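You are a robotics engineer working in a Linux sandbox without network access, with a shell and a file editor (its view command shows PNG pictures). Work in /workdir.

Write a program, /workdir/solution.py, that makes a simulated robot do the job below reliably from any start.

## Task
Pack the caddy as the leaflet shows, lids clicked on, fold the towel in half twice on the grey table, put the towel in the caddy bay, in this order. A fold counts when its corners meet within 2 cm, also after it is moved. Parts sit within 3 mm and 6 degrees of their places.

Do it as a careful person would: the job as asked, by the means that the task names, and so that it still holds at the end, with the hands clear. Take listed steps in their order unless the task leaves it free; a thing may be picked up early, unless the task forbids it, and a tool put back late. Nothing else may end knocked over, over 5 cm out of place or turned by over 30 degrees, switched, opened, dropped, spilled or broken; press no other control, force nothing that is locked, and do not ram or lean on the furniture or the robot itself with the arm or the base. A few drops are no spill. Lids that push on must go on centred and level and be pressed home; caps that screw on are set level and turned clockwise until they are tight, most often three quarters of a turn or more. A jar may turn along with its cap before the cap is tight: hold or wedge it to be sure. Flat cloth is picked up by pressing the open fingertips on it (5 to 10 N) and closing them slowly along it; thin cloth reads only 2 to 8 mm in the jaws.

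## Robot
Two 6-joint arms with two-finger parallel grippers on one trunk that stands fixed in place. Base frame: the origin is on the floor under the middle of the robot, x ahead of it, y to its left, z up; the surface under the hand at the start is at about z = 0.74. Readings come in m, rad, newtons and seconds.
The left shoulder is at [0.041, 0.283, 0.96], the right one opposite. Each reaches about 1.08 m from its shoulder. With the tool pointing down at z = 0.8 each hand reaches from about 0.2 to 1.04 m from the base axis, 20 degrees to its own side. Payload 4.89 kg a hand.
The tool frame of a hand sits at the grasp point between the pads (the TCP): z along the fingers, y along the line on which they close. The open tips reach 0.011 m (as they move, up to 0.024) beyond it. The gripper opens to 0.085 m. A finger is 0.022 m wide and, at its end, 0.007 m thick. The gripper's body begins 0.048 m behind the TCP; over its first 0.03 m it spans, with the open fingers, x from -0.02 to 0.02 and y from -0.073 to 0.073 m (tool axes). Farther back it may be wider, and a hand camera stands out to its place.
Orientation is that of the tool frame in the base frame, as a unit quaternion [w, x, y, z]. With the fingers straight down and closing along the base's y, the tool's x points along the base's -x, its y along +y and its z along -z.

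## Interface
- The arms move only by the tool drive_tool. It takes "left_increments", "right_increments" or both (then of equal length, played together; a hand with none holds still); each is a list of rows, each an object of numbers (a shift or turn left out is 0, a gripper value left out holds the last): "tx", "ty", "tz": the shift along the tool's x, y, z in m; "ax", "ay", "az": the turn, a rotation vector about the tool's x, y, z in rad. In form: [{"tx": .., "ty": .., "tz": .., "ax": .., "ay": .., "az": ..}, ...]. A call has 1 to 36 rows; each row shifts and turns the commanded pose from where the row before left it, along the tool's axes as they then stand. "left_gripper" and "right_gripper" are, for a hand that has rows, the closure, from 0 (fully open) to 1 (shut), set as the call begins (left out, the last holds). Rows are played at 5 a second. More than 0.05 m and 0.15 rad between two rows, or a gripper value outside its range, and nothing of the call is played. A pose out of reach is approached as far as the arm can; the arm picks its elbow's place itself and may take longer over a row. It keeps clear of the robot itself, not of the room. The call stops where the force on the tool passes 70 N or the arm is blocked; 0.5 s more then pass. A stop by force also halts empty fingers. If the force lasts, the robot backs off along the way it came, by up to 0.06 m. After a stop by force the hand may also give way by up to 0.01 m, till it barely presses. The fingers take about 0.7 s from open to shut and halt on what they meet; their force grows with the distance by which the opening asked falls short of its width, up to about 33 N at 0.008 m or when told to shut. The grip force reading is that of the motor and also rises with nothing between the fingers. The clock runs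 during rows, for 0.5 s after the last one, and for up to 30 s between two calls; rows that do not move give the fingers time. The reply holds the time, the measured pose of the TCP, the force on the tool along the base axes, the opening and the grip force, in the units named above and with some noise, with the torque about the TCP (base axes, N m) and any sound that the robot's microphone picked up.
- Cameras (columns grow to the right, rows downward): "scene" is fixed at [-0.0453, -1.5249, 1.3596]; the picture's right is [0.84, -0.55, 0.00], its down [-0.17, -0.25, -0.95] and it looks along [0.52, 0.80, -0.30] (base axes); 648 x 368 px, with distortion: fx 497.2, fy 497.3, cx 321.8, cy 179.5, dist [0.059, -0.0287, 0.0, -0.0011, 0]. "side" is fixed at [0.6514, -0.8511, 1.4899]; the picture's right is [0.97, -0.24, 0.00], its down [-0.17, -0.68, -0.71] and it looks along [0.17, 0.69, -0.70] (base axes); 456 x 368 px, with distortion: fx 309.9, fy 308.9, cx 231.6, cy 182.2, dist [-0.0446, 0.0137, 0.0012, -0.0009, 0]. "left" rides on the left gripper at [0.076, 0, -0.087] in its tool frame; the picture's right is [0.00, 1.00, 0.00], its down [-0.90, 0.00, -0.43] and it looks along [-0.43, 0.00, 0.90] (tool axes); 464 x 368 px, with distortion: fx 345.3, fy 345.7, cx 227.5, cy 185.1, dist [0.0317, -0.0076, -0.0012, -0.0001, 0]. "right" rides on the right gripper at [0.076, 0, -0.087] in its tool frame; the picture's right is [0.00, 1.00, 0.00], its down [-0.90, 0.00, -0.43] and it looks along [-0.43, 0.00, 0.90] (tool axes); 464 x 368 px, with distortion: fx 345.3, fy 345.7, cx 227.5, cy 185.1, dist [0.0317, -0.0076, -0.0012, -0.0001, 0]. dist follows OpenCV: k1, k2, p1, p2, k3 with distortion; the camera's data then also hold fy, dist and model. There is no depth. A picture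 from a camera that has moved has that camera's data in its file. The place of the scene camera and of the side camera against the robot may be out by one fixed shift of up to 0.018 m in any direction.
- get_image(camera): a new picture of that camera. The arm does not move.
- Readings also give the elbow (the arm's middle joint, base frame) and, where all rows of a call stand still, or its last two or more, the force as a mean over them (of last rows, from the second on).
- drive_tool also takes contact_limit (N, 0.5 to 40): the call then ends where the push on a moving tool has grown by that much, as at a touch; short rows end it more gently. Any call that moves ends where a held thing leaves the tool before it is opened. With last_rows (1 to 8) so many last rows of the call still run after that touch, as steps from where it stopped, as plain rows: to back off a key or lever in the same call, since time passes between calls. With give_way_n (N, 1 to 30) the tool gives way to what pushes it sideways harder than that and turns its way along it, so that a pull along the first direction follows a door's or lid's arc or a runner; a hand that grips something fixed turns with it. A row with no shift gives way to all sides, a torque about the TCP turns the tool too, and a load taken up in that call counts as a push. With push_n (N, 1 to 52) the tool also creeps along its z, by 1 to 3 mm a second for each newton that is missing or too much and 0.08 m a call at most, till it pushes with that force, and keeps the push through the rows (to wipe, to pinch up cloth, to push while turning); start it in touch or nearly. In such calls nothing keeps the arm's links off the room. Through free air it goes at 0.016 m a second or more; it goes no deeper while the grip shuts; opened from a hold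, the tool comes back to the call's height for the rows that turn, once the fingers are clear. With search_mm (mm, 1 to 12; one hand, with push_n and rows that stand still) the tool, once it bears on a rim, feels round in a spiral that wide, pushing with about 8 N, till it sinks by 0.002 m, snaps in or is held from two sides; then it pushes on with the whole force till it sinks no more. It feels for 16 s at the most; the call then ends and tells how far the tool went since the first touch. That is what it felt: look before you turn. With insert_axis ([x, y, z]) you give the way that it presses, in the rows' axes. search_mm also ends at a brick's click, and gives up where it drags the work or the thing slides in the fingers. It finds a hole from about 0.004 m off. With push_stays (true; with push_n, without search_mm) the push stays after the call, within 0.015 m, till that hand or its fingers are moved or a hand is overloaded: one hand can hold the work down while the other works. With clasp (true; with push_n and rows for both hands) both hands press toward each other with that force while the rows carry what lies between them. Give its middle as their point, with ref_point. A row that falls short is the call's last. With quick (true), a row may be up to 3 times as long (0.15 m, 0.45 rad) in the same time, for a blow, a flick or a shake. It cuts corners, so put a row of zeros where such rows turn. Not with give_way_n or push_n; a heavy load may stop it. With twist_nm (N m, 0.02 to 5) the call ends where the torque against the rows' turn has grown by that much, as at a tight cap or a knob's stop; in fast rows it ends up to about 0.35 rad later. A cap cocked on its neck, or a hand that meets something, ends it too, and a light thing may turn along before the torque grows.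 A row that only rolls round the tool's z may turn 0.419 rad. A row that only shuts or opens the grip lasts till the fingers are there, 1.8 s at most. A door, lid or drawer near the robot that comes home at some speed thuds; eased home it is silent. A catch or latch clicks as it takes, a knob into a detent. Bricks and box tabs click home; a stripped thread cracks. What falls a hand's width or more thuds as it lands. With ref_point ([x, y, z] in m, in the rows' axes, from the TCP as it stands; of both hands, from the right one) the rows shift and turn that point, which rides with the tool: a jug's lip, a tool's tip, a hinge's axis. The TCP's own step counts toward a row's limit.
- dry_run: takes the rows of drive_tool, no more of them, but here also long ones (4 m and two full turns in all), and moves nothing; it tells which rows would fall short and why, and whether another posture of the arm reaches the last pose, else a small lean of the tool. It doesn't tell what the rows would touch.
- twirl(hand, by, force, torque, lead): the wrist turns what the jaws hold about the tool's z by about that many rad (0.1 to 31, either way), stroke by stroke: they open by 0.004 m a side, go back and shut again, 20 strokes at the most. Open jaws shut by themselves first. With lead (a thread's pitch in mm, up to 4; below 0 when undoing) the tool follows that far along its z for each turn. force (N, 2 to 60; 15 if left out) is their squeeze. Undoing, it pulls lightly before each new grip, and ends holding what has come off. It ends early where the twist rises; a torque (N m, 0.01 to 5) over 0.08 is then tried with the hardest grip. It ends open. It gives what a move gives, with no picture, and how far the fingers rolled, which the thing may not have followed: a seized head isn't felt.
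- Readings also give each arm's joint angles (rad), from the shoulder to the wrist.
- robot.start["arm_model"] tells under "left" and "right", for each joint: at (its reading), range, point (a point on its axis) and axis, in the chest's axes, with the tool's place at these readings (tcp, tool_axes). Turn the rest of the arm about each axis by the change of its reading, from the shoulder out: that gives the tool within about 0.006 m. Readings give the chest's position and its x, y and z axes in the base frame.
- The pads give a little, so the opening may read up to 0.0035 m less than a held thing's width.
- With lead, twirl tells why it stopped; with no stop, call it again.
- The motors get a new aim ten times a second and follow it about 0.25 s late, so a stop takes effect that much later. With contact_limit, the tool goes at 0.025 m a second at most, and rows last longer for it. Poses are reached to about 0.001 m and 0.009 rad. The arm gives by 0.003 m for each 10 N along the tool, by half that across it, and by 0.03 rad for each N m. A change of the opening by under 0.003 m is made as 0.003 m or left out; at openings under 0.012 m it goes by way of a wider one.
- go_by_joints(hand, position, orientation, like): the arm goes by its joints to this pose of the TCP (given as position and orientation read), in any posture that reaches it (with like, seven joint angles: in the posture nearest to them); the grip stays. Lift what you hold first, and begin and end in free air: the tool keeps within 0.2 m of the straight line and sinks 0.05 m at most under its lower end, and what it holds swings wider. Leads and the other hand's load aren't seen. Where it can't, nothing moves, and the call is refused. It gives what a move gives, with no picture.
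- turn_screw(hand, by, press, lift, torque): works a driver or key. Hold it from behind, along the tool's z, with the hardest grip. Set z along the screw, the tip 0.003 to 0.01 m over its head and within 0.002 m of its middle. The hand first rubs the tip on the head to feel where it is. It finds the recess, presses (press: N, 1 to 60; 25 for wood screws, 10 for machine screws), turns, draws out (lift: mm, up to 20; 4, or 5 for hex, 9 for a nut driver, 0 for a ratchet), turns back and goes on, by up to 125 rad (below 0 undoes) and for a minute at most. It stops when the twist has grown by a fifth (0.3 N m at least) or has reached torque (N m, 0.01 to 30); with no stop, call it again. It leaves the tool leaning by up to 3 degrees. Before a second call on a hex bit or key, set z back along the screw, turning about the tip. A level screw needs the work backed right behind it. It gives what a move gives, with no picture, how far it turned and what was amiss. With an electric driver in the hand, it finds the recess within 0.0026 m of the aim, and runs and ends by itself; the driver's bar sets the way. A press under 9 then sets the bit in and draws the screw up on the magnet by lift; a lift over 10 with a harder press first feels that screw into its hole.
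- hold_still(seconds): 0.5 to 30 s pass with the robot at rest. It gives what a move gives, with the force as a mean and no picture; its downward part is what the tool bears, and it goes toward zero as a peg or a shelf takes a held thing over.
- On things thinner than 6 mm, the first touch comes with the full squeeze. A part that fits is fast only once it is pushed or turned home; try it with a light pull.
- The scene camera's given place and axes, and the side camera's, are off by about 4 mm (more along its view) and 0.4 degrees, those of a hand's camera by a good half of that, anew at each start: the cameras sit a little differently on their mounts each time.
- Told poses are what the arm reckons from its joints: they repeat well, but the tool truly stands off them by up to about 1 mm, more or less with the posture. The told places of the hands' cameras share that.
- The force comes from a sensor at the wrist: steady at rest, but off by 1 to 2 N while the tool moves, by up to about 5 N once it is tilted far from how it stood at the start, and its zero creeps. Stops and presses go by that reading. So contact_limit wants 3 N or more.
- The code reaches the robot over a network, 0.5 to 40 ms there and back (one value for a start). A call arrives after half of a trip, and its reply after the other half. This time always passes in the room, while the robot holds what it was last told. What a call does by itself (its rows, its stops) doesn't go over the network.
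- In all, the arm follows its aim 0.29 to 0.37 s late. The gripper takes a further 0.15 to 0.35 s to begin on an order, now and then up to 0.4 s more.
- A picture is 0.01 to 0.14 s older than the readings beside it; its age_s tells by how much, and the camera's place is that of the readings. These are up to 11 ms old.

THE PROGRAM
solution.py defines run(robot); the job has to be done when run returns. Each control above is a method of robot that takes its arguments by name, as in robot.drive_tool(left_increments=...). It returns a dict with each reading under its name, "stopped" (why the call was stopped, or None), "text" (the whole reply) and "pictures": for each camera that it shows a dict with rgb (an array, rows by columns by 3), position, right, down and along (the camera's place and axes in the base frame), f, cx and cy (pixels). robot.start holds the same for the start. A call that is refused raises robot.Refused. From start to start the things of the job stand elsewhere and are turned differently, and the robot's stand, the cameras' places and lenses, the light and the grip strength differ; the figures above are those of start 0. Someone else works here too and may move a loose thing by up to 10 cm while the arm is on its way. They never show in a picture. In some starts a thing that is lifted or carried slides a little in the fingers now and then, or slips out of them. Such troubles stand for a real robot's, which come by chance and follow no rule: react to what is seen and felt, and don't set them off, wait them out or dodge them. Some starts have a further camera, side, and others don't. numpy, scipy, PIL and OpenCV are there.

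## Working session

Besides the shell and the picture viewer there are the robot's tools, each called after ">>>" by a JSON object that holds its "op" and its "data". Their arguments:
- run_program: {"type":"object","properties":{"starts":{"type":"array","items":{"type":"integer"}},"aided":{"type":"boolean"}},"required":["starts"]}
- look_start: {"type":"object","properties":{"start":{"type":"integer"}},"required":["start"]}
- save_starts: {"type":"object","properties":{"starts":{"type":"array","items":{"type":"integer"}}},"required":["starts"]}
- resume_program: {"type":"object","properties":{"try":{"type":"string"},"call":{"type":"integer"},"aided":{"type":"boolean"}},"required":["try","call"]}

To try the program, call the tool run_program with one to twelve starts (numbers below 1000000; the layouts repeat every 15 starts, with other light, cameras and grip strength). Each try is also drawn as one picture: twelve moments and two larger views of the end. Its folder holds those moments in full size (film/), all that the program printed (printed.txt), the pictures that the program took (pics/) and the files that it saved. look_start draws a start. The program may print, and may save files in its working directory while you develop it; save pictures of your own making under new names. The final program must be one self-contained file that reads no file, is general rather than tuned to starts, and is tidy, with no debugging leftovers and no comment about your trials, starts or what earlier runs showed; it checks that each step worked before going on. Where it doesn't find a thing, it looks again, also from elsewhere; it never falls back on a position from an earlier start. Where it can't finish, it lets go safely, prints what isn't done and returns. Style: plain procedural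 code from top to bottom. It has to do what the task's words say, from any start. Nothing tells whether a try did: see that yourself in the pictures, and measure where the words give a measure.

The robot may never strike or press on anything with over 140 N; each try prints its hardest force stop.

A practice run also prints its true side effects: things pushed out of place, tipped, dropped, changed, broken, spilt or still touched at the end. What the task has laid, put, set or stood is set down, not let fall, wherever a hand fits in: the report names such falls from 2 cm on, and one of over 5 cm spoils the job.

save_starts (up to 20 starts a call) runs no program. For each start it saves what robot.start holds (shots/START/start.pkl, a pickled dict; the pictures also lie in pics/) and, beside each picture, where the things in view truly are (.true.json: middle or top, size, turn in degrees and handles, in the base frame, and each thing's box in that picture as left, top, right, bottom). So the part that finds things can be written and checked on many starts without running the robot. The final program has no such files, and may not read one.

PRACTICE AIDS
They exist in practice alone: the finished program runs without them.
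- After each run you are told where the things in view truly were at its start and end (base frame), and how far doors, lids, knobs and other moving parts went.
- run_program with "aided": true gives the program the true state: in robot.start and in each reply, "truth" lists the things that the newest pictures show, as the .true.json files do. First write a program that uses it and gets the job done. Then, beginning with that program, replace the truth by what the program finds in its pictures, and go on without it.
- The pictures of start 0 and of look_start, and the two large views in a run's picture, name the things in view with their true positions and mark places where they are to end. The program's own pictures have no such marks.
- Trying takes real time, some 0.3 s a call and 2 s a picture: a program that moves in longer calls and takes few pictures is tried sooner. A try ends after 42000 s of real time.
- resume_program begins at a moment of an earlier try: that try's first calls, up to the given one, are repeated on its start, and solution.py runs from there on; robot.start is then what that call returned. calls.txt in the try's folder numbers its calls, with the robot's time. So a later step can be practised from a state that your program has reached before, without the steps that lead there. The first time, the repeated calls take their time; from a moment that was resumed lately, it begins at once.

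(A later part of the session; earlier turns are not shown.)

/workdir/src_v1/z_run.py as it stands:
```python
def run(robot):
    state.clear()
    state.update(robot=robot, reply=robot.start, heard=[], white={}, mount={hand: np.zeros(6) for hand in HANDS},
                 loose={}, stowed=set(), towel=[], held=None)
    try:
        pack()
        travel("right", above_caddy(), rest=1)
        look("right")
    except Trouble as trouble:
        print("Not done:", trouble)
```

```bash
cd /workdir && sed -n 1,330p src/d_pack.py
```

```text
# ---------------------------------------------------------------- keeping clear

def slot(y):
    """The place of a divider in the caddy's row."""
    return np.array([*placed(state["caddy"], (ROW_X, y)), state["caddy"][2]])


def filled_slots():
    return [slot(y) for y in state["filled"]]


def obstacles(without=None):
    """What stands on the table, as rounded upright blocks: x, y, heading, half sides, rounding, top."""
    caddy, rack = state["caddy"], state["rack"]
    parts = [(-0.0945, 0.0, 0.002, 0.1375, BAY_TOP), (0.0, 0.136, 0.096, 0.002, BAY_TOP),
             (0.0, -0.136, 0.096, 0.002, BAY_TOP), (*POCKET, 0.039, 0.03, TABLE + 0.0125)]
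    for side in (-1, 1):
        parts += [(ROW_X + side * 0.034, 0.0, 0.002, 0.1375, ROW_TOP), (ROW_X, side * 0.136, 0.0355, 0.002, ROW_TOP)]
    blocks = [(*placed(caddy, part[:2]), caddy[2], *part[2:4], 0.0, part[4]) for part in parts]
    blocks += [(*place, 0.028, 0.0015, 0.0, CADDY_FLOOR + DIVIDER_HEIGHT) for place in state["racked"] + filled_slots()]
    blocks.append((*rack, 0.02, 0.047, 0.0, RACK_TOP))
    blocks += [(rack[0] + 0.1 + behind, rack[1] - 0.075, 0.0, 0.1, 0.225, 0.0, TABLE + height)
               for behind, height in ((0.095, 0.03), (0.12, 0.1), (0.15, 0.3))]
    blocks += [(*place, *SIZES[thing[0]][:3], ground(place) + SIZES[thing[0]][3])
               for thing, place in state["loose"].items() if thing != without]
    for kind, colour in state["stowed"]:
        if kind in ("bottle", "lid"):
            radius, top = (0.028, CADDY_FLOOR + BOTTLE_HEIGHT) if kind == "bottle" else (0.02, LID_SEAT + SPOUT_TOP)
            blocks.append((*compartment(colour), 0.0, 0.0, radius, top))
    blocks += [(*point, 0.0, 0.0, 0.0, 0.02, TABLE + 0.05) for point in state["towel"]]
    return np.array(blocks)


def beside(blocks, points):
    """How far each point is from each block, seen from above."""
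    offsets = points[..., None, :2] - blocks[:, :2]
    sides = np.stack([(offsets * heading(blocks[:, 2] + turn).T).sum(-1) for turn in (0.0, np.pi / 2)], -1)
    return length(np.maximum(np.abs(sides) - blocks[:, 3:5], 0.0)) - blocks[:, 5]


def off_table(points):
    """How far points are above the table or before its edge."""
    return np.maximum(points[:, 2] - TABLE, state["edge"] - points[:, 0])


def hand_balls(opening):
    """The hand as balls (x, y, z, radius) in the tool frame; the last eight are the fingertips."""
    tip = tip_reach(opening)
    balls = [(0.0, 0.0, -0.09, 0.042), (0.0, 0.0, -0.14, 0.045), (0.0, 0.0, -0.19, 0.05), (0.0, 0.0, -0.242, 0.06),
             (0.082, 0.0, -0.095, 0.028), (0.045, 0.0, -0.115, 0.02)]
    for side in (-1, 1):
        balls += [(0.0, side * 0.05, -0.063, 0.023), (0.0, side * (opening / 4 + 0.031), -0.036, 0.017),
                  (0.0, side * (opening / 2 + 0.01), tip - 0.032, 0.013)]
    balls += [(x, side * (opening / 2 + 0.0035), tip - z, 0.005) for side in (-1, 1) for x in (-0.007, 0.007)
              for z in (0.004, 0.016)]
    return np.array(balls)


def clearance(blocks, hand, pose, opening):
    """The least room between the hand with its wrist and the things or the table."""
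    balls = hand_balls(opening)
    points = np.vstack([wrist_joints(hand, pose)[1:], pose[:3] + balls[:, :3] @ tool_axes(pose).T])
    radii = np.array([0.06, 0.06, *balls[:, 3]])
    level, above = beside(blocks, points), points[:, 2:] - blocks[:, 6]
    apart = np.where((level > 0) & (above > 0), np.hypot(level, above), np.maximum(level, above)).min(1)
    return min((apart - radii).min(), (off_table(points) - radii)[:-8].min())


def least_heights(poses, margin):
    """How high the TCP has to be at each pose to pass over everything, also if the load sags in the fingers."""
    held = state["held"]
    blocks, own = obstacles(held["thing"]), hand_balls(held["width"])[:-4]
    blocks, balls = blocks[beside(blocks, poses).min(0) < 0.25], np.vstack([own, held["load"]])
    offsets = balls[:, :3] @ np.swapaxes(tool_axes(poses), 1, 2)
    near = beside(blocks, poses[:, None, :3] + offsets) < balls[:, 3:] + margin
    under = np.r_[own[:, 3] - 0.015, np.zeros(len(held["load"]))] - offsets[..., 2]
    return (np.where(near, blocks[:, 6] + 0.03, 0.0).max(-1, initial=TABLE + 0.021) + under).max(-1)


def grips(hand, width):
    """Whether the fingers have halted on something of this width."""
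    return max(width - 0.006, 0.0005) < reading(hand, "opening") < width + 0.006


def carry(goal):
    """Take what a hand holds to a pose: low over the table, and round the things rather than over them."""
    hand = state["held"]["hand"]
    start = pose_of(hand)

    def poses_at(points):
        gone, left = length(points - start[:2]), length(points - goal[:2])
        poses = start + np.outer(gone / (gone + left + 1e-9), goal - start)
        poses[:, :2] = points
        return poses

    grid = plan_grid((start + goal) / 2, *(np.abs(goal - start)[:2] / 2 + 0.16), 0.01)
    points = grid.reshape(-1, 2)
    heights = np.concatenate([least_heights(poses_at(line), 0.02) for line in grid])
    too_far = length(points - PAN_AXIS[hand][:2]) - length(np.array([start, goal])[:, :2] - PAN_AXIS[hand][:2]).max()
    toll = 40 * (heights - heights.min()) + 100 * np.maximum(too_far, 0) + 100 * np.maximum(0.66 - points[:, 0], 0)
    first, last = (np.argmin(length(points - pose[:2])) for pose in (start, goal))
    links = cKDTree(points).query_pairs(0.015, output_type="ndarray").T
    costs = length(points[links[0]] - points[links[1]]) * (1 + toll[links].mean(0))
    onward = dijkstra(coo_matrix((costs, links), shape=(len(points),) * 2), False, last, True)[1]
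    way = [first]
    while way[-1] != last:
        way.append(onward[way[-1]])
    way = np.array([start[:2]] * 3 + list(points[way[1:-1]]) + [goal[:2]] * 3)
    poses = poses_at(np.vstack([start[:2], uniform_filter1d(way, 5, axis=0, mode="nearest")[1:-1], goal[:2]]))
    heights = maximum_filter1d(least_heights(poses, 0.008), 3)
    heights[-1] = max(heights[-1], goal[2])
    apart = length(poses[:, None, :2] - poses[:, :2])
    poses[:, 2] = (heights - 2 * apart).max(1)
    step = 0.016 if state["held"]["thing"][0] == "bottle" else 0.03
    move(hand, *(within_reach(hand, pose, 0.004) for pose in [*poses[:-1:2], poses[-1]]), step=step, rest=1)
    if not grips(hand, state["held"]["width"]):
        note_slip()


def travel(hand, goal, height=0.96, **options):
    """Take an empty hand to a pose by way of a height at which it clears everything."""
    here = pose_of(hand)
    ways = [within_reach(hand, at_height(pose, height)) for pose in (here, goal) if pose[2] < height - 0.005]
    move(hand, *ways, goal, **options)


def overview_pose(hand):
    return pose_at((0.62, 0.30, 1.2), -35 * DEGREE, 5 * DEGREE) if hand == "left" else pose_at((0.7, -0.4, 1.2))


# ---------------------------------------------------------------- taking stock

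def lookouts():
    """Poses from which the right hand's camera sees the table, part by part."""
    return [pose_at((x, y, z), yaw * DEGREE, tilt * DEGREE) for x, y, z, yaw, tilt in (
        (0.70, -0.45, 1.2, 0, 0), (0.74, -0.16, 1.18, 0, 10), (0.72, -0.66, 1.18, 0, 5), (0.84, -0.3, 1.1, 20, 10),
        (0.66, -0.08, 1.15, 35, 10), (0.92, -0.45, 1.05, -90, 0), (0.92, -0.45, 1.05, 90, 0), (0.6, -0.35, 1.25, 0, -10))]


def view_from(pose):
    travel("right", within_reach("right", pose), rest=2, opening=FULL_OPENING)
    return look("right")


def search_for(name, finder, first=()):
    """Look from one pose after another until the finder makes out its thing."""
    for pose in [*first, *lookouts()]:
        found = finder(view_from(pose))
        if found is not None:
            return found
    raise Trouble(f"can't find the {name}")


def above_caddy(yaw=0.0):
    middle = placed(state["caddy"], (0.04, -0.01))
    return pose_at((*(middle - 0.04 * heading(yaw)), 1.1), yaw)


def calibrate():
    """See the caddy from three sides and from close by, and learn from it how the right camera sits."""
    views = []
    for pose in (above_caddy(np.pi / 2), above_caddy(), above_caddy(-np.pi / 2),
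                 pose_at((*placed(state["caddy"], (0.1, 0.0)), 0.97), -np.pi / 2),
                 pose_at((*placed(state["caddy"], (0.1, 0.0)), 0.97), state["caddy"][2])):
        move("right", pose, rest=2)
        views.append(look("right"))
    place, _, share = fit(views, caddy_shape(), "blue", state["caddy"], (12, 6, 3, 2), "xyhm")
    if share < 0.6:
        state["mount"]["right"] = np.zeros(6)
        raise Trouble("the views of the caddy don't agree")
    state["caddy"] = place
    state["edge"] = np.mean([find_table_edge(view) for view in (views[0], views[2])])


def track_caddy(view):
    """Make sure, as far as a view shows it, that the caddy stands where it was; a good view measures it anew."""
    view = caddy_only(view)
    view["clear"] = view["clear"] * (cv2.GaussianBlur(view["grey"], (0, 0), 3) > 30)
    shown = len(outline(view, caddy_shape(), state["caddy"])[0])
    place, _, share = fit([view], caddy_shape(), "blue", state["caddy"], (8, 4, 2.5))
    note("track", place - state["caddy"], shown, share)
    if shown > 30 and share < 0.25:
        raise Trouble("the caddy isn't where it was seen")
    if shown > 45 and share > 0.75:
        state["caddy"] = place


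def refind_caddy():
    state["caddy"] = search_for("caddy", find_caddy, [above_caddy()])


def locate(things):
    """Look over the table until the things are seen, noting all that lies about; gives those that were."""
    views, seen = [look("left")], set()
    towel = find_towel(views[0], 0.025)
    if towel is not None:
        state["towel"] = towel
    for pose in lookouts()[1:]:
        views = [view_from(pose), *views[-2:]]
        for thing in [*BOTTLES, *LIDS, WATCH]:
            if thing not in state["stowed"] | seen and thing not in state["fallen"]:
                place = find_watch(views[0]) if thing == WATCH else find_round(views, *thing)
                if place is not None:
                    state["loose"][thing] = place
                    seen.add(thing)
        if seen.issuperset(things) and state["stowed"].union(state["loose"]).issuperset([*BOTTLES, *LIDS, WATCH]):
            break
    return [thing for thing in things if thing in seen]


# ---------------------------------------------------------------- dividers

def holding_divider(place, above=0.0):
    """The pose of the hand that holds an upright divider by its faces."""
    tilt = state["held"]["tilt"] if state["held"] else 15 * DEGREE
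    return tips_at((*place[:2], CADDY_FLOOR + DIVIDER_HEIGHT - DIVIDER_GRIP + above), place[2], tilt, 0.003)


def racked_dividers():
    rack = state["rack"]
    side_view = pose_at((*placed(rack, (-0.02, 0.0)), 0.94), rack[2] - np.pi / 2)
    return find_dividers(view_from(side_view), rack)


def pick_divider(place):
    """Take a divider out of the rack and lift it clear of the others."""
    grasp = holding_divider(place)
    move("right", within_reach("right", at_height(grasp, 0.94)), raised(grasp, 0.04), opening=0.02, rest=1)
    again, _, share = fit([look("right")], divider_shape(CADDY_FLOOR), "light", place, (4, 2.5), "y")
    if share < 0.35 or length(again[:2] - place[:2]) > 0.002:
        raise Trouble("the divider isn't where it was seen")
    if feel("right", grasp, 6.0):
        raise Trouble("the fingers met something over the rack")
    settle("right", grasp)
    if not 0.0005 < set_jaws("right", 0.0) < 0.006:
        set_jaws("right", 0.02)
        raise Trouble("missed the divider")
    state["held"] = {"hand": "right", "thing": DIVIDER, "opening": 0.016, "tilt": 15 * DEGREE, "groove": place}
    move("right", raised(grasp, 0.03), within_reach("right", raised(grasp, 0.088), 0.004), step=0.02)


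def lower_divider(seat, rim):
    """Feel the held divider into the slot at a place, whose rim has this height, and let it go there."""
    entry = rim - CADDY_FLOOR
    for aside in ((0, 0), (-2, 0), (2, 0), (-4, 0), (4, 0), (0, -1.7), (0, 1.7), (-6, 0), (6, 0)):
        place = (*placed(seat, np.array(aside) / 1000), seat[2])
        move("right", at_height(pose_of("right"), holding_divider(place, entry + 0.008)[2]),
             holding_divider(place, entry + 0.008), rest=1)
        settle("right", holding_divider(place, entry + 0.008))
        feel("right", holding_divider(place, entry - 0.012), 6.0, 0.002)
        note("divider at", aside, (pose_of("right") - holding_divider(seat, entry))[:3] * 1000, reading("right", "force"))
        if pose_of("right")[2] < holding_divider(place, entry - 0.0045)[2]:
            break
    else:
        raise Trouble("the divider doesn't enter its slot")
    feel("right", holding_divider(place, -0.006), 10.0, 0.005)
    if pose_of("right")[2] > holding_divider(seat, 0.0015)[2]:
        wait(["right"], 10, push_n=20, insert_axis=[float(value) for value in -tool_axes(pose_of("right"))[2]])
    short = pose_of("right")[2] - holding_divider(seat)[2]
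    note("divider short", short, reading("right", "force"))
    if short > entry - 0.012:
        raise Trouble("the divider sticks in its slot")
    release()
    move("right", at_height(pose_of("right"), 0.87))
    return short


def press_divider(seat):
    """Press a divider home with the shut fingers on its top; True if it is down."""
    top = tips_at((*seat[:2], CADDY_FLOOR + DIVIDER_HEIGHT), seat[2], 0.0, 0.0)
    move("right", raised(top, 0.06), opening=0.0, rest=3)
    feel("right", raised(top, -0.006), 8.0, 0.004)
    note("divider top", pose_of("right")[2] - top[2])
    for push in (20, 35):
        if pose_of("right")[2] > top[2] + 0.0015:
            wait(["right"], 10, push_n=push)
    down = pose_of("right")[2] < top[2] + 0.002
    move("right", raised(top, 0.06))
    return down


# ---------------------------------------------------------------- picking up and setting down

def in_tool(pose, lie):
    """A lie as seen from the tool frame of a pose: the grip."""
    return np.linalg.inv(lie_of(tool_axes(pose), pose[:3])) @ lie


def tilt_in(grip):
    """The tilt of a hand with this grip when the thing is upright."""
    return np.arctan2(-grip[0, 2], -grip[2, 2])


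def grasp_for(thing, place, yaw, tilt):
    """The pose that grasps a thing, the opening to come with and the width to be found."""
    point = place[:2]
    if thing[0] == "bottle":
        width = LID_WIDTH if ("lid", thing[1]) in state["stowed"] else NECK
        opening = 0.06
        ahead, z = 0.009 * np.sin(tilt), 0.127 + 0.009 * np.sin(tilt) ** 2
    elif thing[0] == "lid":
        opening, width = 0.066, LID_WIDTH
        ahead, z = 0.012 * np.sin(tilt), 0.003 + 0.011 * abs(np.sin(tilt))
    else:
        across = abs(wrapped(yaw - place[2], np.pi)) < np.pi / 4
        opening, width = (0.066, WATCH_WIDTH) if across else (0.078, WATCH_LENGTH)
        ahead, z = 0.0, 0.003 + 0.011 * abs(np.sin(tilt)) if across or tilt else 0.0145
    return tips_at((*(point + ahead * heading(yaw)), ground(place) + z), yaw, tilt, width), opening, width


def plan_grasp(thing):
    """The cost, hand, yaw and tilt of the best grasp on a thing, and whether it can go into the caddy so."""
    place, blocks, plans = state["loose"][thing], obstacles(thing), []
    for hand in HANDS:
        outward = outward_yaw(hand, place)
        if thing == WATCH:
            ways = [(wrapped(place[2] + k * np.pi / 2), tilt) for k in range(4) for tilt in range(-48, 49, 8)]
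        else:
            ways = [(outward + turn * DEGREE, tilt) for turn in range(-90, 91, 15)
                    for tilt in (0, 8, 16, 24, 32, 40, 44, 48, 52, 56, 60)]
            ways += [(outward + turn * DEGREE, -tilt) for turn in (-155, 155) for tilt in range(24, 61, 4)]
        for yaw, tilt in ways:
            pose, opening, width = grasp_for(thing, place, yaw, tilt * DEGREE)
            spare = min(spare_reach(hand, pose), spare_reach(hand, backed(pose, 0.045)))
            if spare < 0.005 or abs(yaw) > 170 * DEGREE:
                continue
            room = min(clearance(blocks, hand, backed(pose, back), opening) for back in (0.0, 0.025, 0.05))
            direct = hand == "right" and (0 <= tilt <= 40 if thing[0] == "bottle" else tilt == 0 and width != WATCH_WIDTH)
            cost = (abs(tilt) + 10 * abs(yaw - outward) + 100 * (not direct) + 2000 * max(0.0, 0.016 - spare)
                    + 3000 * max(0.0, 0.015 - room) + 40000 * max(0.0, 0.004 - room))
```

```bash
cd /workdir && sed -n 330,620p src/d_pack.py
```

```text
                    + 3000 * max(0.0, 0.015 - room) + 40000 * max(0.0, 0.004 - room))
            plans.append((cost, hand, yaw, tilt * DEGREE, direct))
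    return min(plans, default=(np.inf, None, 0.0, 0.0, False))


def sight(view, thing):
    """A thing's place from close by, or None if it isn't about where it was."""
    place = state["loose"][thing]
    if thing == WATCH:
        fitted, _, share = fit([view], display_shape(ground(place)), "light", place, (12, 6, 2.5))
        found = find_watch(view, ground(place))
        return found if share < 0.7 or found is not None and length((found - fitted)[:2]) < 0.03 else fitted
    fitted, _, share = fit([view], round_part(thing[0], ground(place)), thing[1], place, (24, 10, 4, 2.5),
                           "xy" if view["hand"] == "right" else "xyz")
    return fitted if share > 0.22 else find_round([view], *thing)


def take_hold(hand, thing, lie, grasp, opening, width):
    """Come up to a thing from close by and grip it."""
    move(hand, backed(grasp, 0.035), opening=opening)
    if feel(hand, grasp, 5.0, 0.005) and length((pose_of(hand) - grasp)[:3]) > 0.003:
        move(hand, backed(grasp, 0.045))
        raise Trouble(f"the fingers met something at the {name_of(thing)}")
    settle(hand, grasp)
    set_jaws(hand, width - 0.008)
    if not grips(hand, width):
        set_jaws(hand, opening)
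        move(hand, backed(grasp, 0.045))
        raise Trouble(f"missed the {name_of(thing)}")
    grip = in_tool(grasp, lie)
    corners = lying_points(grip, corners_of(thing[0]))
    load = np.vstack([corners, (corners + grip[:3, 3]) / 2])[::1 + (len(corners) > 20)]
    state["held"] = {"hand": hand, "thing": thing, "width": width, "opening": opening, "grip": grip, "tilt": tilt_in(grip),
                     "load": np.c_[load, np.full(len(load), 0.003)]}


def close_on(hand, thing, place, yaw, tilt, opening=None):
    """Grip a thing that stands at a place."""
    grasp, usual, width = grasp_for(thing, place, yaw, tilt)
    lie = lie_of(Rotation.from_rotvec((0.0, 0.0, place[2])).as_matrix(), (*place[:2], ground(place) + MIDDLE[thing[0]]))
    take_hold(hand, thing, lie, grasp, opening or usual, width)
    state["held"]["turn"] = wrapped(yaw - place[2])


def make_way(hand):
    """Take the other hand out of this one's way."""
    other = HANDS[hand == "left"]
    if length((pose_of(other) - overview_pose(other))[:3]) > 0.01:
        travel(other, overview_pose(other))


def pick(thing):
    """Grasp a thing; True if it can go into the caddy in that grip."""
    for _ in range(4):
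        _, hand, yaw, tilt, direct = plan_grasp(thing)
        if hand is None:
            raise Trouble(f"the {name_of(thing)} is out of reach")
        make_way(hand)
        travel(hand, backed(grasp_for(thing, state["loose"][thing], yaw, tilt)[0], 0.045), opening=0.08, rest=1)
        place = sight(look(hand), thing)
        if place is None:
            raise Trouble(f"the {name_of(thing)} isn't where it was seen")
        change, state["loose"][thing] = place - state["loose"][thing], place
        if length(change[:2]) < 0.012 and abs(wrapped(change[2])) < 0.15:
            close_on(hand, thing, place, yaw + wrapped(change[2]), tilt)
            return direct
    raise Trouble(f"the {name_of(thing)} doesn't stay in place")


def release(opening=None):
    held, state["held"] = state["held"], None
    set_jaws(held["hand"], opening or held["opening"])
    state["loose"].pop(held["thing"], None)
    state["fallen"].pop(held["thing"], None)


def lowering(thing, grip, opening):
    """The pose that sets a gripped thing on the table at the origin, as nearly upright as the hand can lean there.

    A divider is laid flat. Also gives the angle by which the thing is still off.
    """
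    up = POINTING_DOWN @ (grip[:3, 1] * np.copysign(1, -grip[2, 1]) if thing == DIVIDER else grip[:3, 2])
    needed = np.arctan2(length(up[:2]), up[2])
    balls, corners = hand_balls(opening), lying_points(grip, corners_of(thing[0]))
    for lean in np.arange(min(needed, 70 * DEGREE), -1e-6, -4 * DEGREE):
        pose = np.array([0.0, 0.0, 0.0, *(lean * unit(up[:2])), 0.0])
        axes = tool_axes(pose)
        lows = balls[:, :3] @ axes[2] - balls[:, 3]
        lowest = min((corners @ axes[2]).min(), lows[-8:].min())
        if lows[:-8].min() > lowest + 0.002:
            break
    return shifted(pose, (*(-axes[:2] @ grip[:3, 3]), TABLE - lowest)), needed - lean


def free_places(thing, lie, flat):
    """Places to set down a thing that has this lie at heading zero, those with the most room first.

    A flat divider goes to the table's edge with its top standing out, where it can be taken by its faces.
    """
    hand = state["held"]["hand"]
    here, turns = pose_of(hand), np.array([0, 30, -30, 60, -60, 90, -90, 120, -120]) * DEGREE
    spots = plan_grid((0.78, state["rack"][1] + 0.15), 0.1, 0.45, 0.01).reshape(-1, 2)
    if thing == DIVIDER and flat:
        spots = np.array([(state["edge"] + 0.008, y) for y in np.arange(-0.8, 0.2, 0.01) if abs(y - PAN_AXIS[hand][1]) > 0.27])
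        yaw = np.clip(wrapped(np.pi - bearing(lie[:, 2]) - 0.5) + 0.5, -170 * DEGREE, 170 * DEGREE)
    room = np.minimum(beside(obstacles(thing), spots).min(1), 0.085)
    cost = 0.05 * (length(spots - state["caddy"][:2]) + np.abs(length(spots - here[:2]) - 0.08)) - room
    for spot in spots[np.argsort(cost)[:400]]:
        outward = outward_yaw(hand, spot)
        for turned in [yaw] if thing == DIVIDER and flat else [here[5] + outward - outward_yaw(hand, here), *(outward + turns)]:
            yield np.array([*spot, np.clip(turned, -170 * DEGREE, 170 * DEGREE)])


def put_down():
    """Set what a hand holds on a free spot where the right hand can take it again."""
    hand, thing, grip, opening = (state["held"][key] for key in ("hand", "thing", "grip", "opening"))
    blocks, (low, off) = obstacles(thing), lowering(thing, grip, opening)
    lie = lie_of(tool_axes(low), low[:3]) @ grip
    for place in free_places(thing, lie, off < 0.1):
        pose = np.array([*placed(place, low[:3]), *placed((0.0, 0.0, place[2]), low[3:5]), place[2]])
        pose = raised(pose, ground(place) - TABLE)
        if (spare_reach("right", pose_at((*place[:2], lie[2, 3] + 0.1))) > 0.025
                and min(spare_reach(hand, raised(pose, up)) for up in (0.0, 0.1)) > 0.01
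                and min(clearance(blocks, hand, backed(pose, back), opening) for back in (0.0, 0.05)) > 0.001):
            break
    else:
        raise Trouble("no free spot on the table")
    carry(raised(pose, 0.012))
    feel(hand, raised(pose, -0.015), 4.0)
    doubtful = thing in state["fallen"]
    release()
    state["fallen" if doubtful else "loose"][thing] = np.array([*place[:2], wrapped(place[2] + bearing(lie[:, 0])) * (thing == WATCH)])
    move(hand, backed(pose_of(hand), 0.05), step=0.02)


def fetch(thing):
    """End with the thing in the right hand, in a grip that suits the caddy."""
    for _ in range(3):
        if pick(thing):
            return
        put_down()
    raise Trouble(f"no good grip on the {name_of(thing)}")


# ---------------------------------------------------------------- bottles, lids and stopwatch

def bottle_offset(view, colour):
    """How far a bottle stands from the middle of its compartment."""
    shape = bottle_shape(CADDY_FLOOR)[-4:]
    if ("lid", colour) in state["stowed"]:
        shape = bottle_shape(CADDY_FLOOR)[7:-2] + lid_shape(LID_SEAT)
    place, _, share = fit([view], shape, colour, compartment(colour), (14, 5, 2.5), "xy")
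    note("bottle off", colour, relative(compartment(colour), place), share)
    return relative(compartment(colour), place) * (share > 0.25)


def shift_bottle(colour, off, aim, yaw, tilt):
    """Slide a bottle that stands off the middle of its compartment to where it is aimed."""
    thing = ("bottle", colour)
    close_on("right", thing, compartment(colour, off), yaw, tilt, 0.062 if ("lid", colour) in state["stowed"] else 0.056)
    goal = grasp_for(thing, compartment(colour, aim), yaw, tilt)[0]
    move("right", raised(pose_of("right"), 0.0015), raised(goal, 0.0015), rest=1)
    settle("right", raised(goal, 0.0015))
    feel("right", raised(goal, -0.004), 4.0, 0.002)
    release()
    move("right", backed(goal, 0.045), rest=1)


def stow_bottle(colour):
    thing = ("bottle", colour)
    fetch(thing)
    tilt = state["held"]["tilt"]

    def standing(above=0.0):
        return raised(grasp_for(thing, compartment(colour), state["caddy"][2], tilt)[0], above)

    carry(standing(0.088))
    track_caddy(look("right"))
    move("right", standing(0.086))
    feel("right", standing(-0.008), 4.0, 0.005)
    note("bottle short", pose_of("right")[2] - standing()[2], reading("right", "force"))
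    if pose_of("right")[2] > standing(0.015)[2]:
        move("right", standing(0.088), step=0.02)
        raise Trouble("the bottle doesn't go into its compartment")
    release(0.054)
    state["stowed"].add(thing)
    move("right", backed(standing(), 0.045), rest=1)
    off = state["mouth"][colour] = bottle_offset(look("right"), colour)
    if length(off) > 0.0022:
        shift_bottle(colour, off, -0.3 * off, state["caddy"][2], tilt)
        state["mouth"][colour] = bottle_offset(look("right"), colour)


def centre_bottles():
    """Measure the closed bottles against the caddy, and slide those that have strayed to the middle."""
    aims = {}
    for last in (False, False, False, True):
        view = view_from(above_caddy())
        track_caddy(view)
        offsets = {colour: bottle_offset(view, colour) for colour in COLOURS}
        strayed = [colour for colour in COLOURS if length(offsets[colour]) > 0.0017]
        if last or not strayed:
            return
        for colour in strayed:
            aims[colour] = aims[colour] - 0.7 * offsets[colour] if colour in aims else np.zeros(2)
            yaw = state["caddy"][2] - np.pi / 2
            move("right", raised(grasp_for(("bottle", colour), compartment(colour), yaw, 0.0)[0], 0.07))
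            shift_bottle(colour, offsets[colour], aims[colour], yaw, 0.0)


def press_lid(mouth):
    """Press a lid home with a fingertip on either side of its spout."""
    top = tips_at((*mouth[:2], LID_SEAT + LID_HEIGHT), mouth[2], 0.0, 0.024)
    move("right", raised(top, 0.01))
    set_jaws("right", 0.024)
    feel("right", raised(top, -0.006), 5.0, 0.002)
    note("lid top", pose_of("right")[2] - top[2], reading("right", "force"))
    for push in (25, 40, 52, 52):
        if "snap" not in state["heard"]:
            wait(["right"], 8, push_n=push)
            note("lid press", push, pose_of("right")[2] - top[2], reading("right", "force"))
    home = "snap" in state["heard"] or pose_of("right")[2] < top[2] + 0.0008
    follow({"right": [raised(top, 0.03)]}, openings={"right": 0.03})
    move("right", raised(top, 0.035))
    return home


def click_lid(colour):
    thing = ("lid", colour)
    fetch(thing)

    def on_bottle(above=0.0):
        mouth = compartment(colour, state["mouth"][colour])
        return raised(grasp_for(thing, mouth, mouth[2], 0.0)[0], BOTTLE_HEIGHT + above)

    carry(on_bottle(0.02))
    track_caddy(look("right"))
    move("right", on_bottle(0.008), rest=1)
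    settle("right", on_bottle(0.008))
    state["heard"] = ""
    feel("right", on_bottle(-0.018), 6.0, 0.002)
    note("lid touch", pose_of("right")[2] - on_bottle()[2], reading("right", "force"))
    wait(["right"], 6, push_n=16)
    note("lid push", pose_of("right")[2] - on_bottle()[2], reading("right", "force"))
    if not on_bottle(-0.022)[2] < pose_of("right")[2] < on_bottle(-0.005)[2]:
        move("right", on_bottle(0.02), step=0.01)
        raise Trouble("the lid doesn't go onto its bottle")
    release(0.054)
    state["stowed"].add(thing)
    if "snap" not in state["heard"] and not press_lid(compartment(colour, state["mouth"][colour])):
        print("Not done: no click from the", name_of(thing))


def stow_watch():
    fetch(WATCH)
    turn = state["held"]["turn"]

    def pocket(aside=0.0):
        return np.array([*placed(state["caddy"], np.add(POCKET, (0.0, aside))), state["caddy"][2]])

    def lying(above=0.0, aside=0.0):
        return raised(grasp_for(WATCH, pocket(aside), pocket()[2] + turn, 0.0)[0], above)

    carry(lying(0.05, -0.006))
    meant, foot = pocket(-0.006), CADDY_FLOOR + pose_of("right")[2] - lying()[2]
    place, _, share = fit([look("right")], display_shape(foot), "light", meant, (12, 6, 2.5))
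    note("watch in hand", place - meant, share)
    off = np.array([*(meant - place)[:2], 0.0, 0.0, 0.0, meant[2] - place[2]]) * (share > 0.6)
    if not feel("right", lying(0.016, -0.006) + off, 4.0):
        for aside in (0.0, -0.0015, 0.0015):
            move("right", lying(0.016, aside) + off, rest=1)
            settle("right", lying(0.016, aside) + off)
            feel("right", lying(-0.006, aside) + off, 4.0, 0.003)
            note("watch short", aside, pose_of("right")[2] - lying()[2], reading("right", "force"))
            if pose_of("right")[2] < lying(0.004)[2]:
                break
    if pose_of("right")[2] > lying(0.006)[2]:
        move("right", lying(0.05, -0.006), step=0.02)
        raise Trouble("the stopwatch doesn't go into its pocket")
    release()
    move("right", lying(0.06), rest=1)
    state["loose"][WATCH] = pocket()
    place = sight(look("right"), WATCH)
    track_caddy(view_from(above_caddy()))
    note("watch off", None if place is None else place - pocket())
    if place is None or length((place - pocket())[:2]) > 0.0025 or abs(wrapped(place[2] - pocket()[2])) > 5 * DEGREE:
        state["fallen"][WATCH] = pocket()
        raise Trouble("the stopwatch doesn't lie right in its pocket")
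    state["stowed"].add(WATCH)
```

```bash
cd /workdir && cat src/d2_rescue.py src/d3_steps.py src/z_run.py
```

```text
# ---------------------------------------------------------------- finding what has fallen

def ridges_of(kind):
    """Points along the edges of a thing's hull, each with the normals of the two faces that meet there."""
    hull, ridges = ConvexHull(corners_of(kind)), []
    spacing = np.ptp(hull.points, axis=0).max() / 6
    for face, (corners, neighbours) in enumerate(zip(hull.simplices, hull.neighbors)):
        for k, other in enumerate(neighbours):
            normals = hull.equations[[face, other], :3]
            if face < other and normals[0] @ normals[1] < 0.999:
                a, b = hull.points[np.delete(corners, k)]
                count = int(length(b - a) / spacing + 0.6)
                ridges += [(a + (b - a) * (step + 0.5) / count, *normals) for step in range(count)]
    return np.moveaxis(np.array(ridges), 1, 0)


def looks_like(view, thing):
    """The masks of what surely has a thing's colour, and of what may have it."""
    if thing[1] in COLOURS:
        return painted(view, thing[1]), painted(view, thing[1], True)
    _, saturation, value = cv2.split(view["hsv"])
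    plain = (saturation < 0.25) & (view["clear"] > 0)
    light = value / np.percentile(value[plain], 60)
    if thing == DIVIDER:
        return plain & (light > 1.2), plain & (light > 0.45)
    return plain & (light < 0.6), (light < 0.92) & (painted(view, "blue") == 0)


def past_leaflet(view):
    """The view without the leaflet."""
    pixels = np.moveaxis(np.indices(view["size"]), 0, -1).swapaxes(0, 1)
    return {**view, "clear": view["clear"] * ~under_leaflet(on_level(view, pixels, TABLE) + (0.035, 0.0))}


def outline_match(views, ridges, lies, blur):
    """For each lie, the share of the outline that has the thing's colour inside and another one outside."""
    points, *normals = ridges
    scores, counts = np.zeros((2, len(lies)))
    for view in views:
        eyes = ((camera(view)[0] - lies[:, :3, 3])[:, None] @ lies[:, :3, :3])[:, 0]
        first, second = (eyes @ normal.T - (points * normal).sum(1) for normal in normals)
        which, ridge = np.nonzero(first * second < 0)
        outward = unit(normals[0][ridge] * np.abs(second[which, ridge, None]) + normals[1][ridge] * np.abs(first[which, ridge, None]))
        sides = []
        for way in (-blur, blur):
            spots = np.einsum("nij,nj->ni", lies[which, :3, :3], points[ridge] + way * outward) + lies[which, :3, 3]
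            columns, rows = np.clip(project(view, spots) + 0.5, 0, np.subtract(view["size"], 1)).astype(int).T
            sides.append(view["looks"][rows, columns])
        inner, outer = sides
        match = inner[:, 3] * np.maximum(np.tanh(length(inner[:, :3] - outer[:, :3]) / 0.3) * (1 - 0.3 * outer[:, 3]), 0.1)
        shown = inner[:, 4] * outer[:, 4]
        scores += np.bincount(which, match * shown + 0.03 * (1 - shown), len(lies))
        counts += np.bincount(which, shown + 0.1 * (1 - shown), len(lies))
    return scores / counts


def likely_middles(views, thing, around, reach, random):
    """Points around a spot of the table, drawn where the views agree on a thing's colour and nothing known stands."""
    grid = table_grid(0.008).reshape(-1, 2)
    grid = grid[(length(grid - around[:2]) < reach) & ~under_leaflet(grid + (0.025, 0.0)) & (grid[:, 0] > state["edge"])]
    blocks = obstacles(thing)
    tops = np.where(beside(blocks, grid) < 0.045, blocks[:, 6], TABLE).max(1)
    points = np.concatenate([np.c_[grid, np.full(len(grid), z)][z < tops + 0.04] for z in TABLE + np.arange(0.002, 0.2, 0.01)])
    points = points[np.all((beside(blocks, points) > 0.006) | (points[:, 2:] > blocks[:, 6]), axis=1)]
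    votes, shown = np.zeros((2, len(points)))
    for view in views:
        columns, rows = np.clip(project(view, points), 0, np.subtract(view["size"], 1)).astype(int).T
        near = disc_mean(looks_like(view, thing)[0], 12)
        votes += (np.minimum(6 * near, 0.9 + 0.1 * near) * view["clear"])[rows, columns]
        shown += view["clear"][rows, columns]
    weights = (votes / (shown + 0.7)) ** 12 + 1e-30
    return random.choice(points, 30000, p=weights / weights.sum())


def best_lie(views, thing, around, reach):
    """Search for the lie whose outline fits the views best; gives it and how well it fits."""
    random, ridges = np.random.default_rng(0), ridges_of(thing[0])
    views = [past_leaflet(past_bottles(view)) for view in views]
    for view in views:
        colours = np.log(cv2.GaussianBlur(view["rgb"], (0, 0), 0.8) + 8)
        view["looks"] = np.dstack([colours, looks_like(view, thing)[1], view["clear"]]).astype(np.float32)
    known = [(*place[:2], CADDY_FLOOR + DIVIDER_HEIGHT / 2) for place in state["racked"] + filled_slots()]

    def scores_of(lies, blur):
        free = np.all(length(lies[:, None, :3, 3] - np.reshape(known, (-1, 3))) > 0.016, axis=1)
        free &= (lies[:, 2, :3] @ corners_of(thing[0]).T).min(1) + lies[:, 2, 3] > TABLE - 0.002 - blur
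        return free * np.concatenate([outline_match(views, ridges, part, blur) for part in np.array_split(lies, len(lies) // 1000 + 1)])

    middles = likely_middles(views, thing, around, reach, random)
    lies = lie_of(Rotation.from_quat(random.normal(size=(len(middles), 4))).as_matrix(), middles)
    scores = scores_of(lies, 0.007)
    for count, blur in ((400, 0.006), (150, 0.0045), (60, 0.003), (20, 0.002), (6, 0.0015), (3, 0.0012)):
        lies = lies[np.argsort(-scores)[:count]]
        tries = max(10, 1200 // count)
        for _ in range(5):
            trials = np.repeat(lies, tries, 0)
            sizes = blur * (np.arange(len(trials)) % tries > 0)[:, None] * random.uniform(0.2, 1.0, (len(trials), 1))
            turns, shifts = random.normal(size=(2, len(trials), 3)) * sizes
            trials = lie_of(Rotation.from_rotvec(35 * turns).as_matrix() @ trials[:, :3, :3], trials[:, :3, 3] + shifts)
            table = scores_of(trials, blur).reshape(count, tries)
            lies, scores = trials[np.arange(count) * tries + table.argmax(1)], table.max(1)
    return right_side_up(views, thing, lies[np.argmax(scores)]), scores.max()


def right_side_up(views, thing, lie):
    """Tell the faces of a lid or the stopwatch apart by the spout or the display, which break its colour."""
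    if thing[0] not in ("lid", "stopwatch"):
        return lie
    mark = [(0.0, 0.0, 0.011)] if thing[0] == "lid" else [(DISPLAY_X + x, y, 0.01) for x in (-0.006, 0.006) for y in (-0.01, 0.0, 0.01)]

    def signs(lie):
        facing = [view for view in views if unit(camera(view)[0] - lie[:3, 3]) @ lie[:3, 2] > 0.2]
        return sum(0.6 - sample(looks_like(view, thing)[1], project(view, lying_points(lie, np.array(mark)))).mean()
                   for view in facing)

    return max(lie, lie @ np.diag([1.0, -1.0, -1.0, 1.0]), key=signs)


def at_rest(thing, lie):
    """A lie put flat or on the ground if it nearly is, and for a round thing with its y axis level."""
    lie, corners = lie.copy(), corners_of(thing[0])
    thin = np.argmin(corners.max(0))
    if thing[0] != "bottle" and lie[2, 3] < ground(lie[:, 3]) + corners[:, thin].max() + 0.006:
        lie[:3, :3] = Rotation.align_vectors((0.0, 0.0, lie[2, thin]), lie[:3, thin])[0].as_matrix() @ lie[:3, :3]
    elif thing[0] in ("bottle", "lid"):
        lie[:3, 1] = unit(np.cross((0.0, 0.0, 1.0), lie[:3, 2]))
        lie[:3, 0] = np.cross(lie[:3, 1], lie[:3, 2])
    gap = lying_points(lie, corners)[:, 2].min() - ground(lie[:, 3])
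    lie[2, 3] -= gap * (gap < 0.006)
    return lie


def find_fallen(thing):
    """How a thing lies, seen from five sides: where it was lost, or else where the lookouts show it."""
    point = state["fallen"].setdefault(thing, state["loose"].get(thing))
    state["loose"].pop(thing, None)
    make_way("right")
    for _ in range(4):
        if point is None:
            reach = {"divider": 0.2, "stopwatch": 0.35}.get(thing[0], 1.0)
            point = best_lie([view_from(pose) for pose in lookouts()[1:5]], thing, slot(0.0), reach)[0][:3, 3]
        sides = [tips_at((*point[:2], TABLE + 0.03), yaw * DEGREE, tilt * DEGREE, FULL_OPENING)
                 for yaw, tilt in ((-90, 20), (-60, -10), (0, 22), (60, -10), (90, 20))]
        lie, score = best_lie([view_from(backed(pose, 0.21)) for pose in sides], thing, point, 0.12)
        note("lie", thing, round(score, 2), lie[:3, 3], "axes", lie[:3, 2], lie[:3, 1])
        if score > 0.54 and length(lie[:2, 3] - point[:2]) < 0.05:
            state["fallen"][thing] = lie[:3, 3]
            return at_rest(thing, lie)
        point = lie[:3, 3] if score > 0.54 else None
    state["fallen"][thing] = None
    raise Trouble(f"can't find the {name_of(thing)}")


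# ---------------------------------------------------------------- picking up what has fallen

def holds_on(kind):
    """Where the fingers can close on a thing: a point, a line and a width in its own frame, and the tips' depth."""
    x, y, z = np.eye(3)
    around = [np.array([*heading(angle * DEGREE), 0.0]) for angle in range(10, 180, 20)]
    if kind == "bottle":
        heights = ((0.066, NECK), (0.038, 0.056), (0.015, 0.052), (-0.015, 0.056), (-0.05, 0.056))
        return [(height * z, line, width, 0.008) for height, width in heights for line in around]
    if kind == "lid":
        return [(0 * z, line, LID_WIDTH, depth) for line in around for depth in (0.009, 0.004)]
    if kind == "stopwatch":
        holds = [(0.008 * x, y, WATCH_WIDTH), (0 * x, z, WATCH_HEIGHT), (0 * x, x, WATCH_LENGTH)]
        return [(*hold, depth) for hold in holds for depth in (0.007, 0.002)]
    return [((DIVIDER_HEIGHT / 2 - DIVIDER_GRIP) * z, y, 0.003, 0.0), (0 * z, y, 0.003, -0.016), (0 * z, y, 0.003, -0.026),
            (-0.005 * z, x, 0.063, 0.0015), (0 * z, z, DIVIDER_HEIGHT, 0.0015)]


def grasps_on(thing, lie):
    """The poses, openings and widths that grip a lying thing with the fingers off the ground and the palm off it."""
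    half = np.abs(corners_of(thing[0])).max(0)
    for point, line, width, depth in holds_on(thing[0]):
        opening, first = min(width + 0.014, FULL_OPENING), unit(np.cross(line, (0.0, 0.0, 1.0) if line[2] == 0 else (1.0, 0.0, 0.0)))
        ways = Rotation.from_rotvec(np.outer(np.arange(0, 360, 10) * DEGREE, line)).apply(first)
        for way in ways[(ways @ lie[2, :3] < 0.1) & (ways @ point < 0.008 * (length(point) < 0.01) + 1e-6)]:
            for closing in (line, -line):
                axes = lie[:3, :3] @ np.array([np.cross(closing, way), closing, way]).T
                pose = pose_from(lying_points(lie, point + (depth - tip_reach(width)) * way), axes)
                balls = hand_balls(width)
                points = pose[:3] + balls[:, :3] @ axes.T
                apart = length(np.maximum(np.abs((points - lie[:3, 3]) @ lie[:3, :3]) - half, 0.0)) - balls[:, 3]
                if apart[:6].min() > 0 and off_table(points[-8:] - (0, 0, ground(pose) - TABLE)).min() > 0.003:
                    yield pose, opening, width


def fits_slot(hand, grip, width):
    """Whether a divider can go into the row in this grip."""
    tips = lying_points(np.linalg.inv(grip), np.array([0.0, 0.0, tip_reach(width)]))
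    return (hand == "right" and width < 0.01 and length(tips - (0.0, 0.0, DIVIDER_HEIGHT / 2 - DIVIDER_GRIP)) < 0.0005
            and -11 * DEGREE < tilt_in(grip) < 41 * DEGREE)


def plan_rescue(thing, lie):
    """The hand, pose, opening and width of the free grasp that brings a fallen thing nearest to upright, or None."""
    blocks, plans = obstacles(thing), []
    for pose, opening, width in grasps_on(thing, lie):
        grip, tilt = in_tool(pose, lie), length(pose[3:5])
        for hand in ["right"] if thing == DIVIDER else HANDS:
            direct = thing == DIVIDER and fits_slot(hand, grip, width)
            if tilt > 70 * DEGREE and not direct or abs(pose[5]) > 170 * DEGREE:
                continue
            spare = min(spare_reach(hand, way) for way in (pose, backed(pose, 0.045), raised(pose, 0.05)))
            room = spare > 0.005 and min(clearance(blocks, hand, backed(pose, back), opening) for back in (0, 0.025, 0.05))
            if room > 0.0005:
                low, off = lowering(thing, grip, opening)
                topples = max(0.0, off - (3 if thing[0] == "bottle" else 45) * DEGREE)
                turns = abs(tilt_in(grip)) - 4.0 if direct else off + 4 * topples + length(low[3:5])
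                cost = (turns + tilt + 0.25 * abs(pose[5] - outward_yaw(hand, pose)) + 0.2 * (hand == "left")
                        + 40 * max(0.0, 0.016 - spare) + 80 * max(0.0, 0.01 - room) + 0.5 * (width > 0.0635)
                        + 30 * (thing[0] != "bottle") * (grip[2, 3] - tip_reach(width)))
                plans.append((cost, hand, pose, opening, width))
    return min(plans, key=lambda plan: plan[0])[1:] if plans else None


def drag(thing, lie):
    """Slide a thing that can't be gripped where it lies toward open space, with a fingertip on its top."""
    blocks, corners = obstacles(thing), lying_points(lie, corners_of(thing[0]))
    shifts = np.array([(*(0.04 * heading(angle * DEGREE)), 0.0) for angle in range(0, 360, 20)])
    rooms = [sum(np.minimum(beside(blocks, corners + share * shift).min(1), 0.03).mean() for share in (0.25, 0.5, 1.0))
             - 0.1 * abs(lie[0, 3] + shift[0] - 0.78) for shift in shifts]
    hand = "right" if lie[1, 3] < 0.1 else "left"
    poses = [cloth_pose(hand, lie[:, 3], lie[2, 3] - TABLE, yaw * DEGREE, opening=0.0) for yaw in range(-90, 91, 30)]
    pose = max(poses, key=lambda pose: clearance(blocks, hand, raised(pose, 0.01), 0.0))
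    make_way(hand)
    travel(hand, raised(pose, 0.08), opening=0.0, rest=3)
    if feel(hand, raised(pose, -0.004), 4.0):
        follow({hand: [shifted(pose_of(hand), shifts[np.argmax(rooms)])]}, step=0.005, push_n=4)


def seize(thing, lie, plan):
    hand, grasp, opening, width = plan
    note("seize", plan, "off", lowering(thing, in_tool(grasp, lie), opening))
    make_way(hand)
    travel(hand, backed(grasp, 0.045), opening=opening, rest=1)
    take_hold(hand, thing, lie, grasp, opening, width)


def stand_up(thing):
    """Find a bottle, a lid or the stopwatch, however it lies, and see to it that it stands upright."""
    for _ in range(5):
        lie = find_fallen(thing)
        if lie[2, 2] > np.cos(8 * DEGREE) and lie[2, 3] < ground(lie[:, 3]) + MIDDLE[thing[0]] + 0.005:
            del state["fallen"][thing]
            state["loose"][thing] = np.array([*lie[:2, 3], bearing(lie[:, 0]) * (thing == WATCH)])
            return
        plan = plan_rescue(thing, lie)
        if plan:
            seize(thing, lie, plan)
            put_down()
        else:
            drag(thing, lie)
    raise Trouble(f"can't stand the {name_of(thing)} up")


def straightened(lie):
    """A leaning divider's lie once the fingers have swung it toward plumb about its upper edge."""
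    corners, normal = lying_points(lie, corners_of("divider")), lie[:3, 1]
    top = corners[corners[:, 2] > corners[:, 2].max() - 0.01].mean(0)
    turn = Rotation.from_rotvec(np.clip(np.arcsin(normal[2]), -0.4, 0.4) * unit(np.cross((0.0, 0.0, 1.0), normal)))
    return lie_of(turn.as_matrix() @ lie[:3, :3], top + turn.apply(lie[:3, 3] - top))


def recover_divider():
    """Take a stray divider so that it can go into the row; False if those in the rack have to go first."""
    if not state["loose"]:
        locate([])
    for _ in range(6):
        lie = find_fallen(DIVIDER)
        plan = plan_rescue(DIVIDER, lie)
        if not plan and abs(lie[2, 1]) < 0.7:
            lie = straightened(lie)
            plan = plan_rescue(DIVIDER, lie)
        if plan:
            seize(DIVIDER, lie, plan)
            if fits_slot(*(state["held"][key] for key in ("hand", "grip", "width"))):
                return True
            put_down()
        elif state["racked"]:
            return False
        else:
            drag(DIVIDER, lie)
    raise Trouble("can't get a good grip on a stray divider")


# ---------------------------------------------------------------- packing

def insert_divider(y):
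    """Fill the slot at this y of the caddy's row."""
    state["racked"] = racked_dividers()
    if len(state["racked"] + state["filled"]) < 3 and DIVIDER not in state["fallen"]:
        state["rack"] = search_for("rack", find_rack)
        state["racked"] = racked_dividers()
    stray = len(state["racked"] + state["filled"]) < 3 and recover_divider()
    if stray:
        carry(holding_divider(slot(y), 0.088))
    else:
        pick_divider(state["racked"].pop(0))
    move("right", holding_divider(slot(y), 0.088), holding_divider(slot(y), 0.072), step=0.025, rest=1)
    track_caddy(look("right"))
    if (lower_divider(slot(y), ROW_TOP) > 0.0015 or stray) and not press_divider(slot(y)):
        state["fallen"][DIVIDER] = slot(y)
        raise Trouble("the divider doesn't go home")
    state["filled"].append(y)


def stow_next(things):
    """Stow one of the things: one that has fallen, or else the one that is easiest to grasp."""
    things = [thing for thing in things if thing not in state["stowed"]]
    fallen = [thing for thing in things if thing in state["fallen"]]
    seen = [] if fallen or not things else locate(things)
    if things and not seen:
        seen = (fallen or things)[:1]
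        stand_up(seen[0])
    if seen:
        kind, colour = min(seen, key=lambda thing: plan_grasp(thing)[0])
        stow_watch() if kind == "stopwatch" else {"bottle": stow_bottle, "lid": click_lid}[kind](colour)


def let_go():
    """Put whatever a hand holds down in a safe place."""
    held = state["held"]
    try:
        if held and "groove" in held:
            move("right", at_height(pose_of("right"), holding_divider(held["groove"], 0.088)[2]),
                 within_reach("right", holding_divider(held["groove"], 0.088), 0.004), step=0.025)
            lower_divider(held["groove"], RACK_TOP)
        elif held and held["thing"] in state["stowed"]:
            release()
        elif held:
            put_down()
    except Trouble:
        if state["held"]:
            feel(held["hand"], at_height(pose_of(held["hand"]), TABLE + 0.02), 4.0)
            release()
            state["fallen"][held["thing"]] = tips_of(held["hand"])


def attempt(step, *arguments, tries=5):
    for _ in range(tries):
        try:
            return step(*arguments)
        except Trouble as trouble:
            print("Trying again:", trouble)
            let_go()
            travel("left", overview_pose("left"))
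            refind_caddy()
    raise Trouble("gave up after several tries")


def pack():
    move_hands({hand: [at_height(pose_of(hand), 1.1), overview_pose(hand)] for hand in HANDS},
               openings={hand: FULL_OPENING for hand in HANDS})
    state["caddy"] = search_for("caddy", find_caddy)
    attempt(calibrate)
    behind = pose_at((*placed(state["caddy"], (0.12, 0.02)), 1.05), 0.0, 15 * DEGREE)
    state["rack"] = search_for("rack", find_rack, [behind])
    reading_pose = pose_at((*placed(state["rack"], (-0.08, -0.06)), 1.03), 0.0, 30 * DEGREE)
    state["order"] = search_for("plan on the leaflet", read_leaflet,
                                [reading_pose, shifted(reading_pose, (0.04, -0.06, 0.0))])
    for y in (-PITCH, 0.0, PITCH):
        attempt(insert_divider, y)
    state["racked"] = []
    for things in [BOTTLES] * 4 + [LIDS] * 4:
        attempt(stow_next, things)
    attempt(centre_bottles)
    attempt(stow_next, [WATCH])


def run(robot):
    state.clear()
    state.update(robot=robot, reply=robot.start, heard="", white={}, mount={hand: np.zeros(6) for hand in HANDS},
                 racked=[], filled=[], fallen={}, loose={}, stowed=set(), mouth={}, towel=[], held=None, pinching=set())
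    try:
        pack()
        do_towel()
    except Trouble as trouble:
        print("Not done:", trouble)
```

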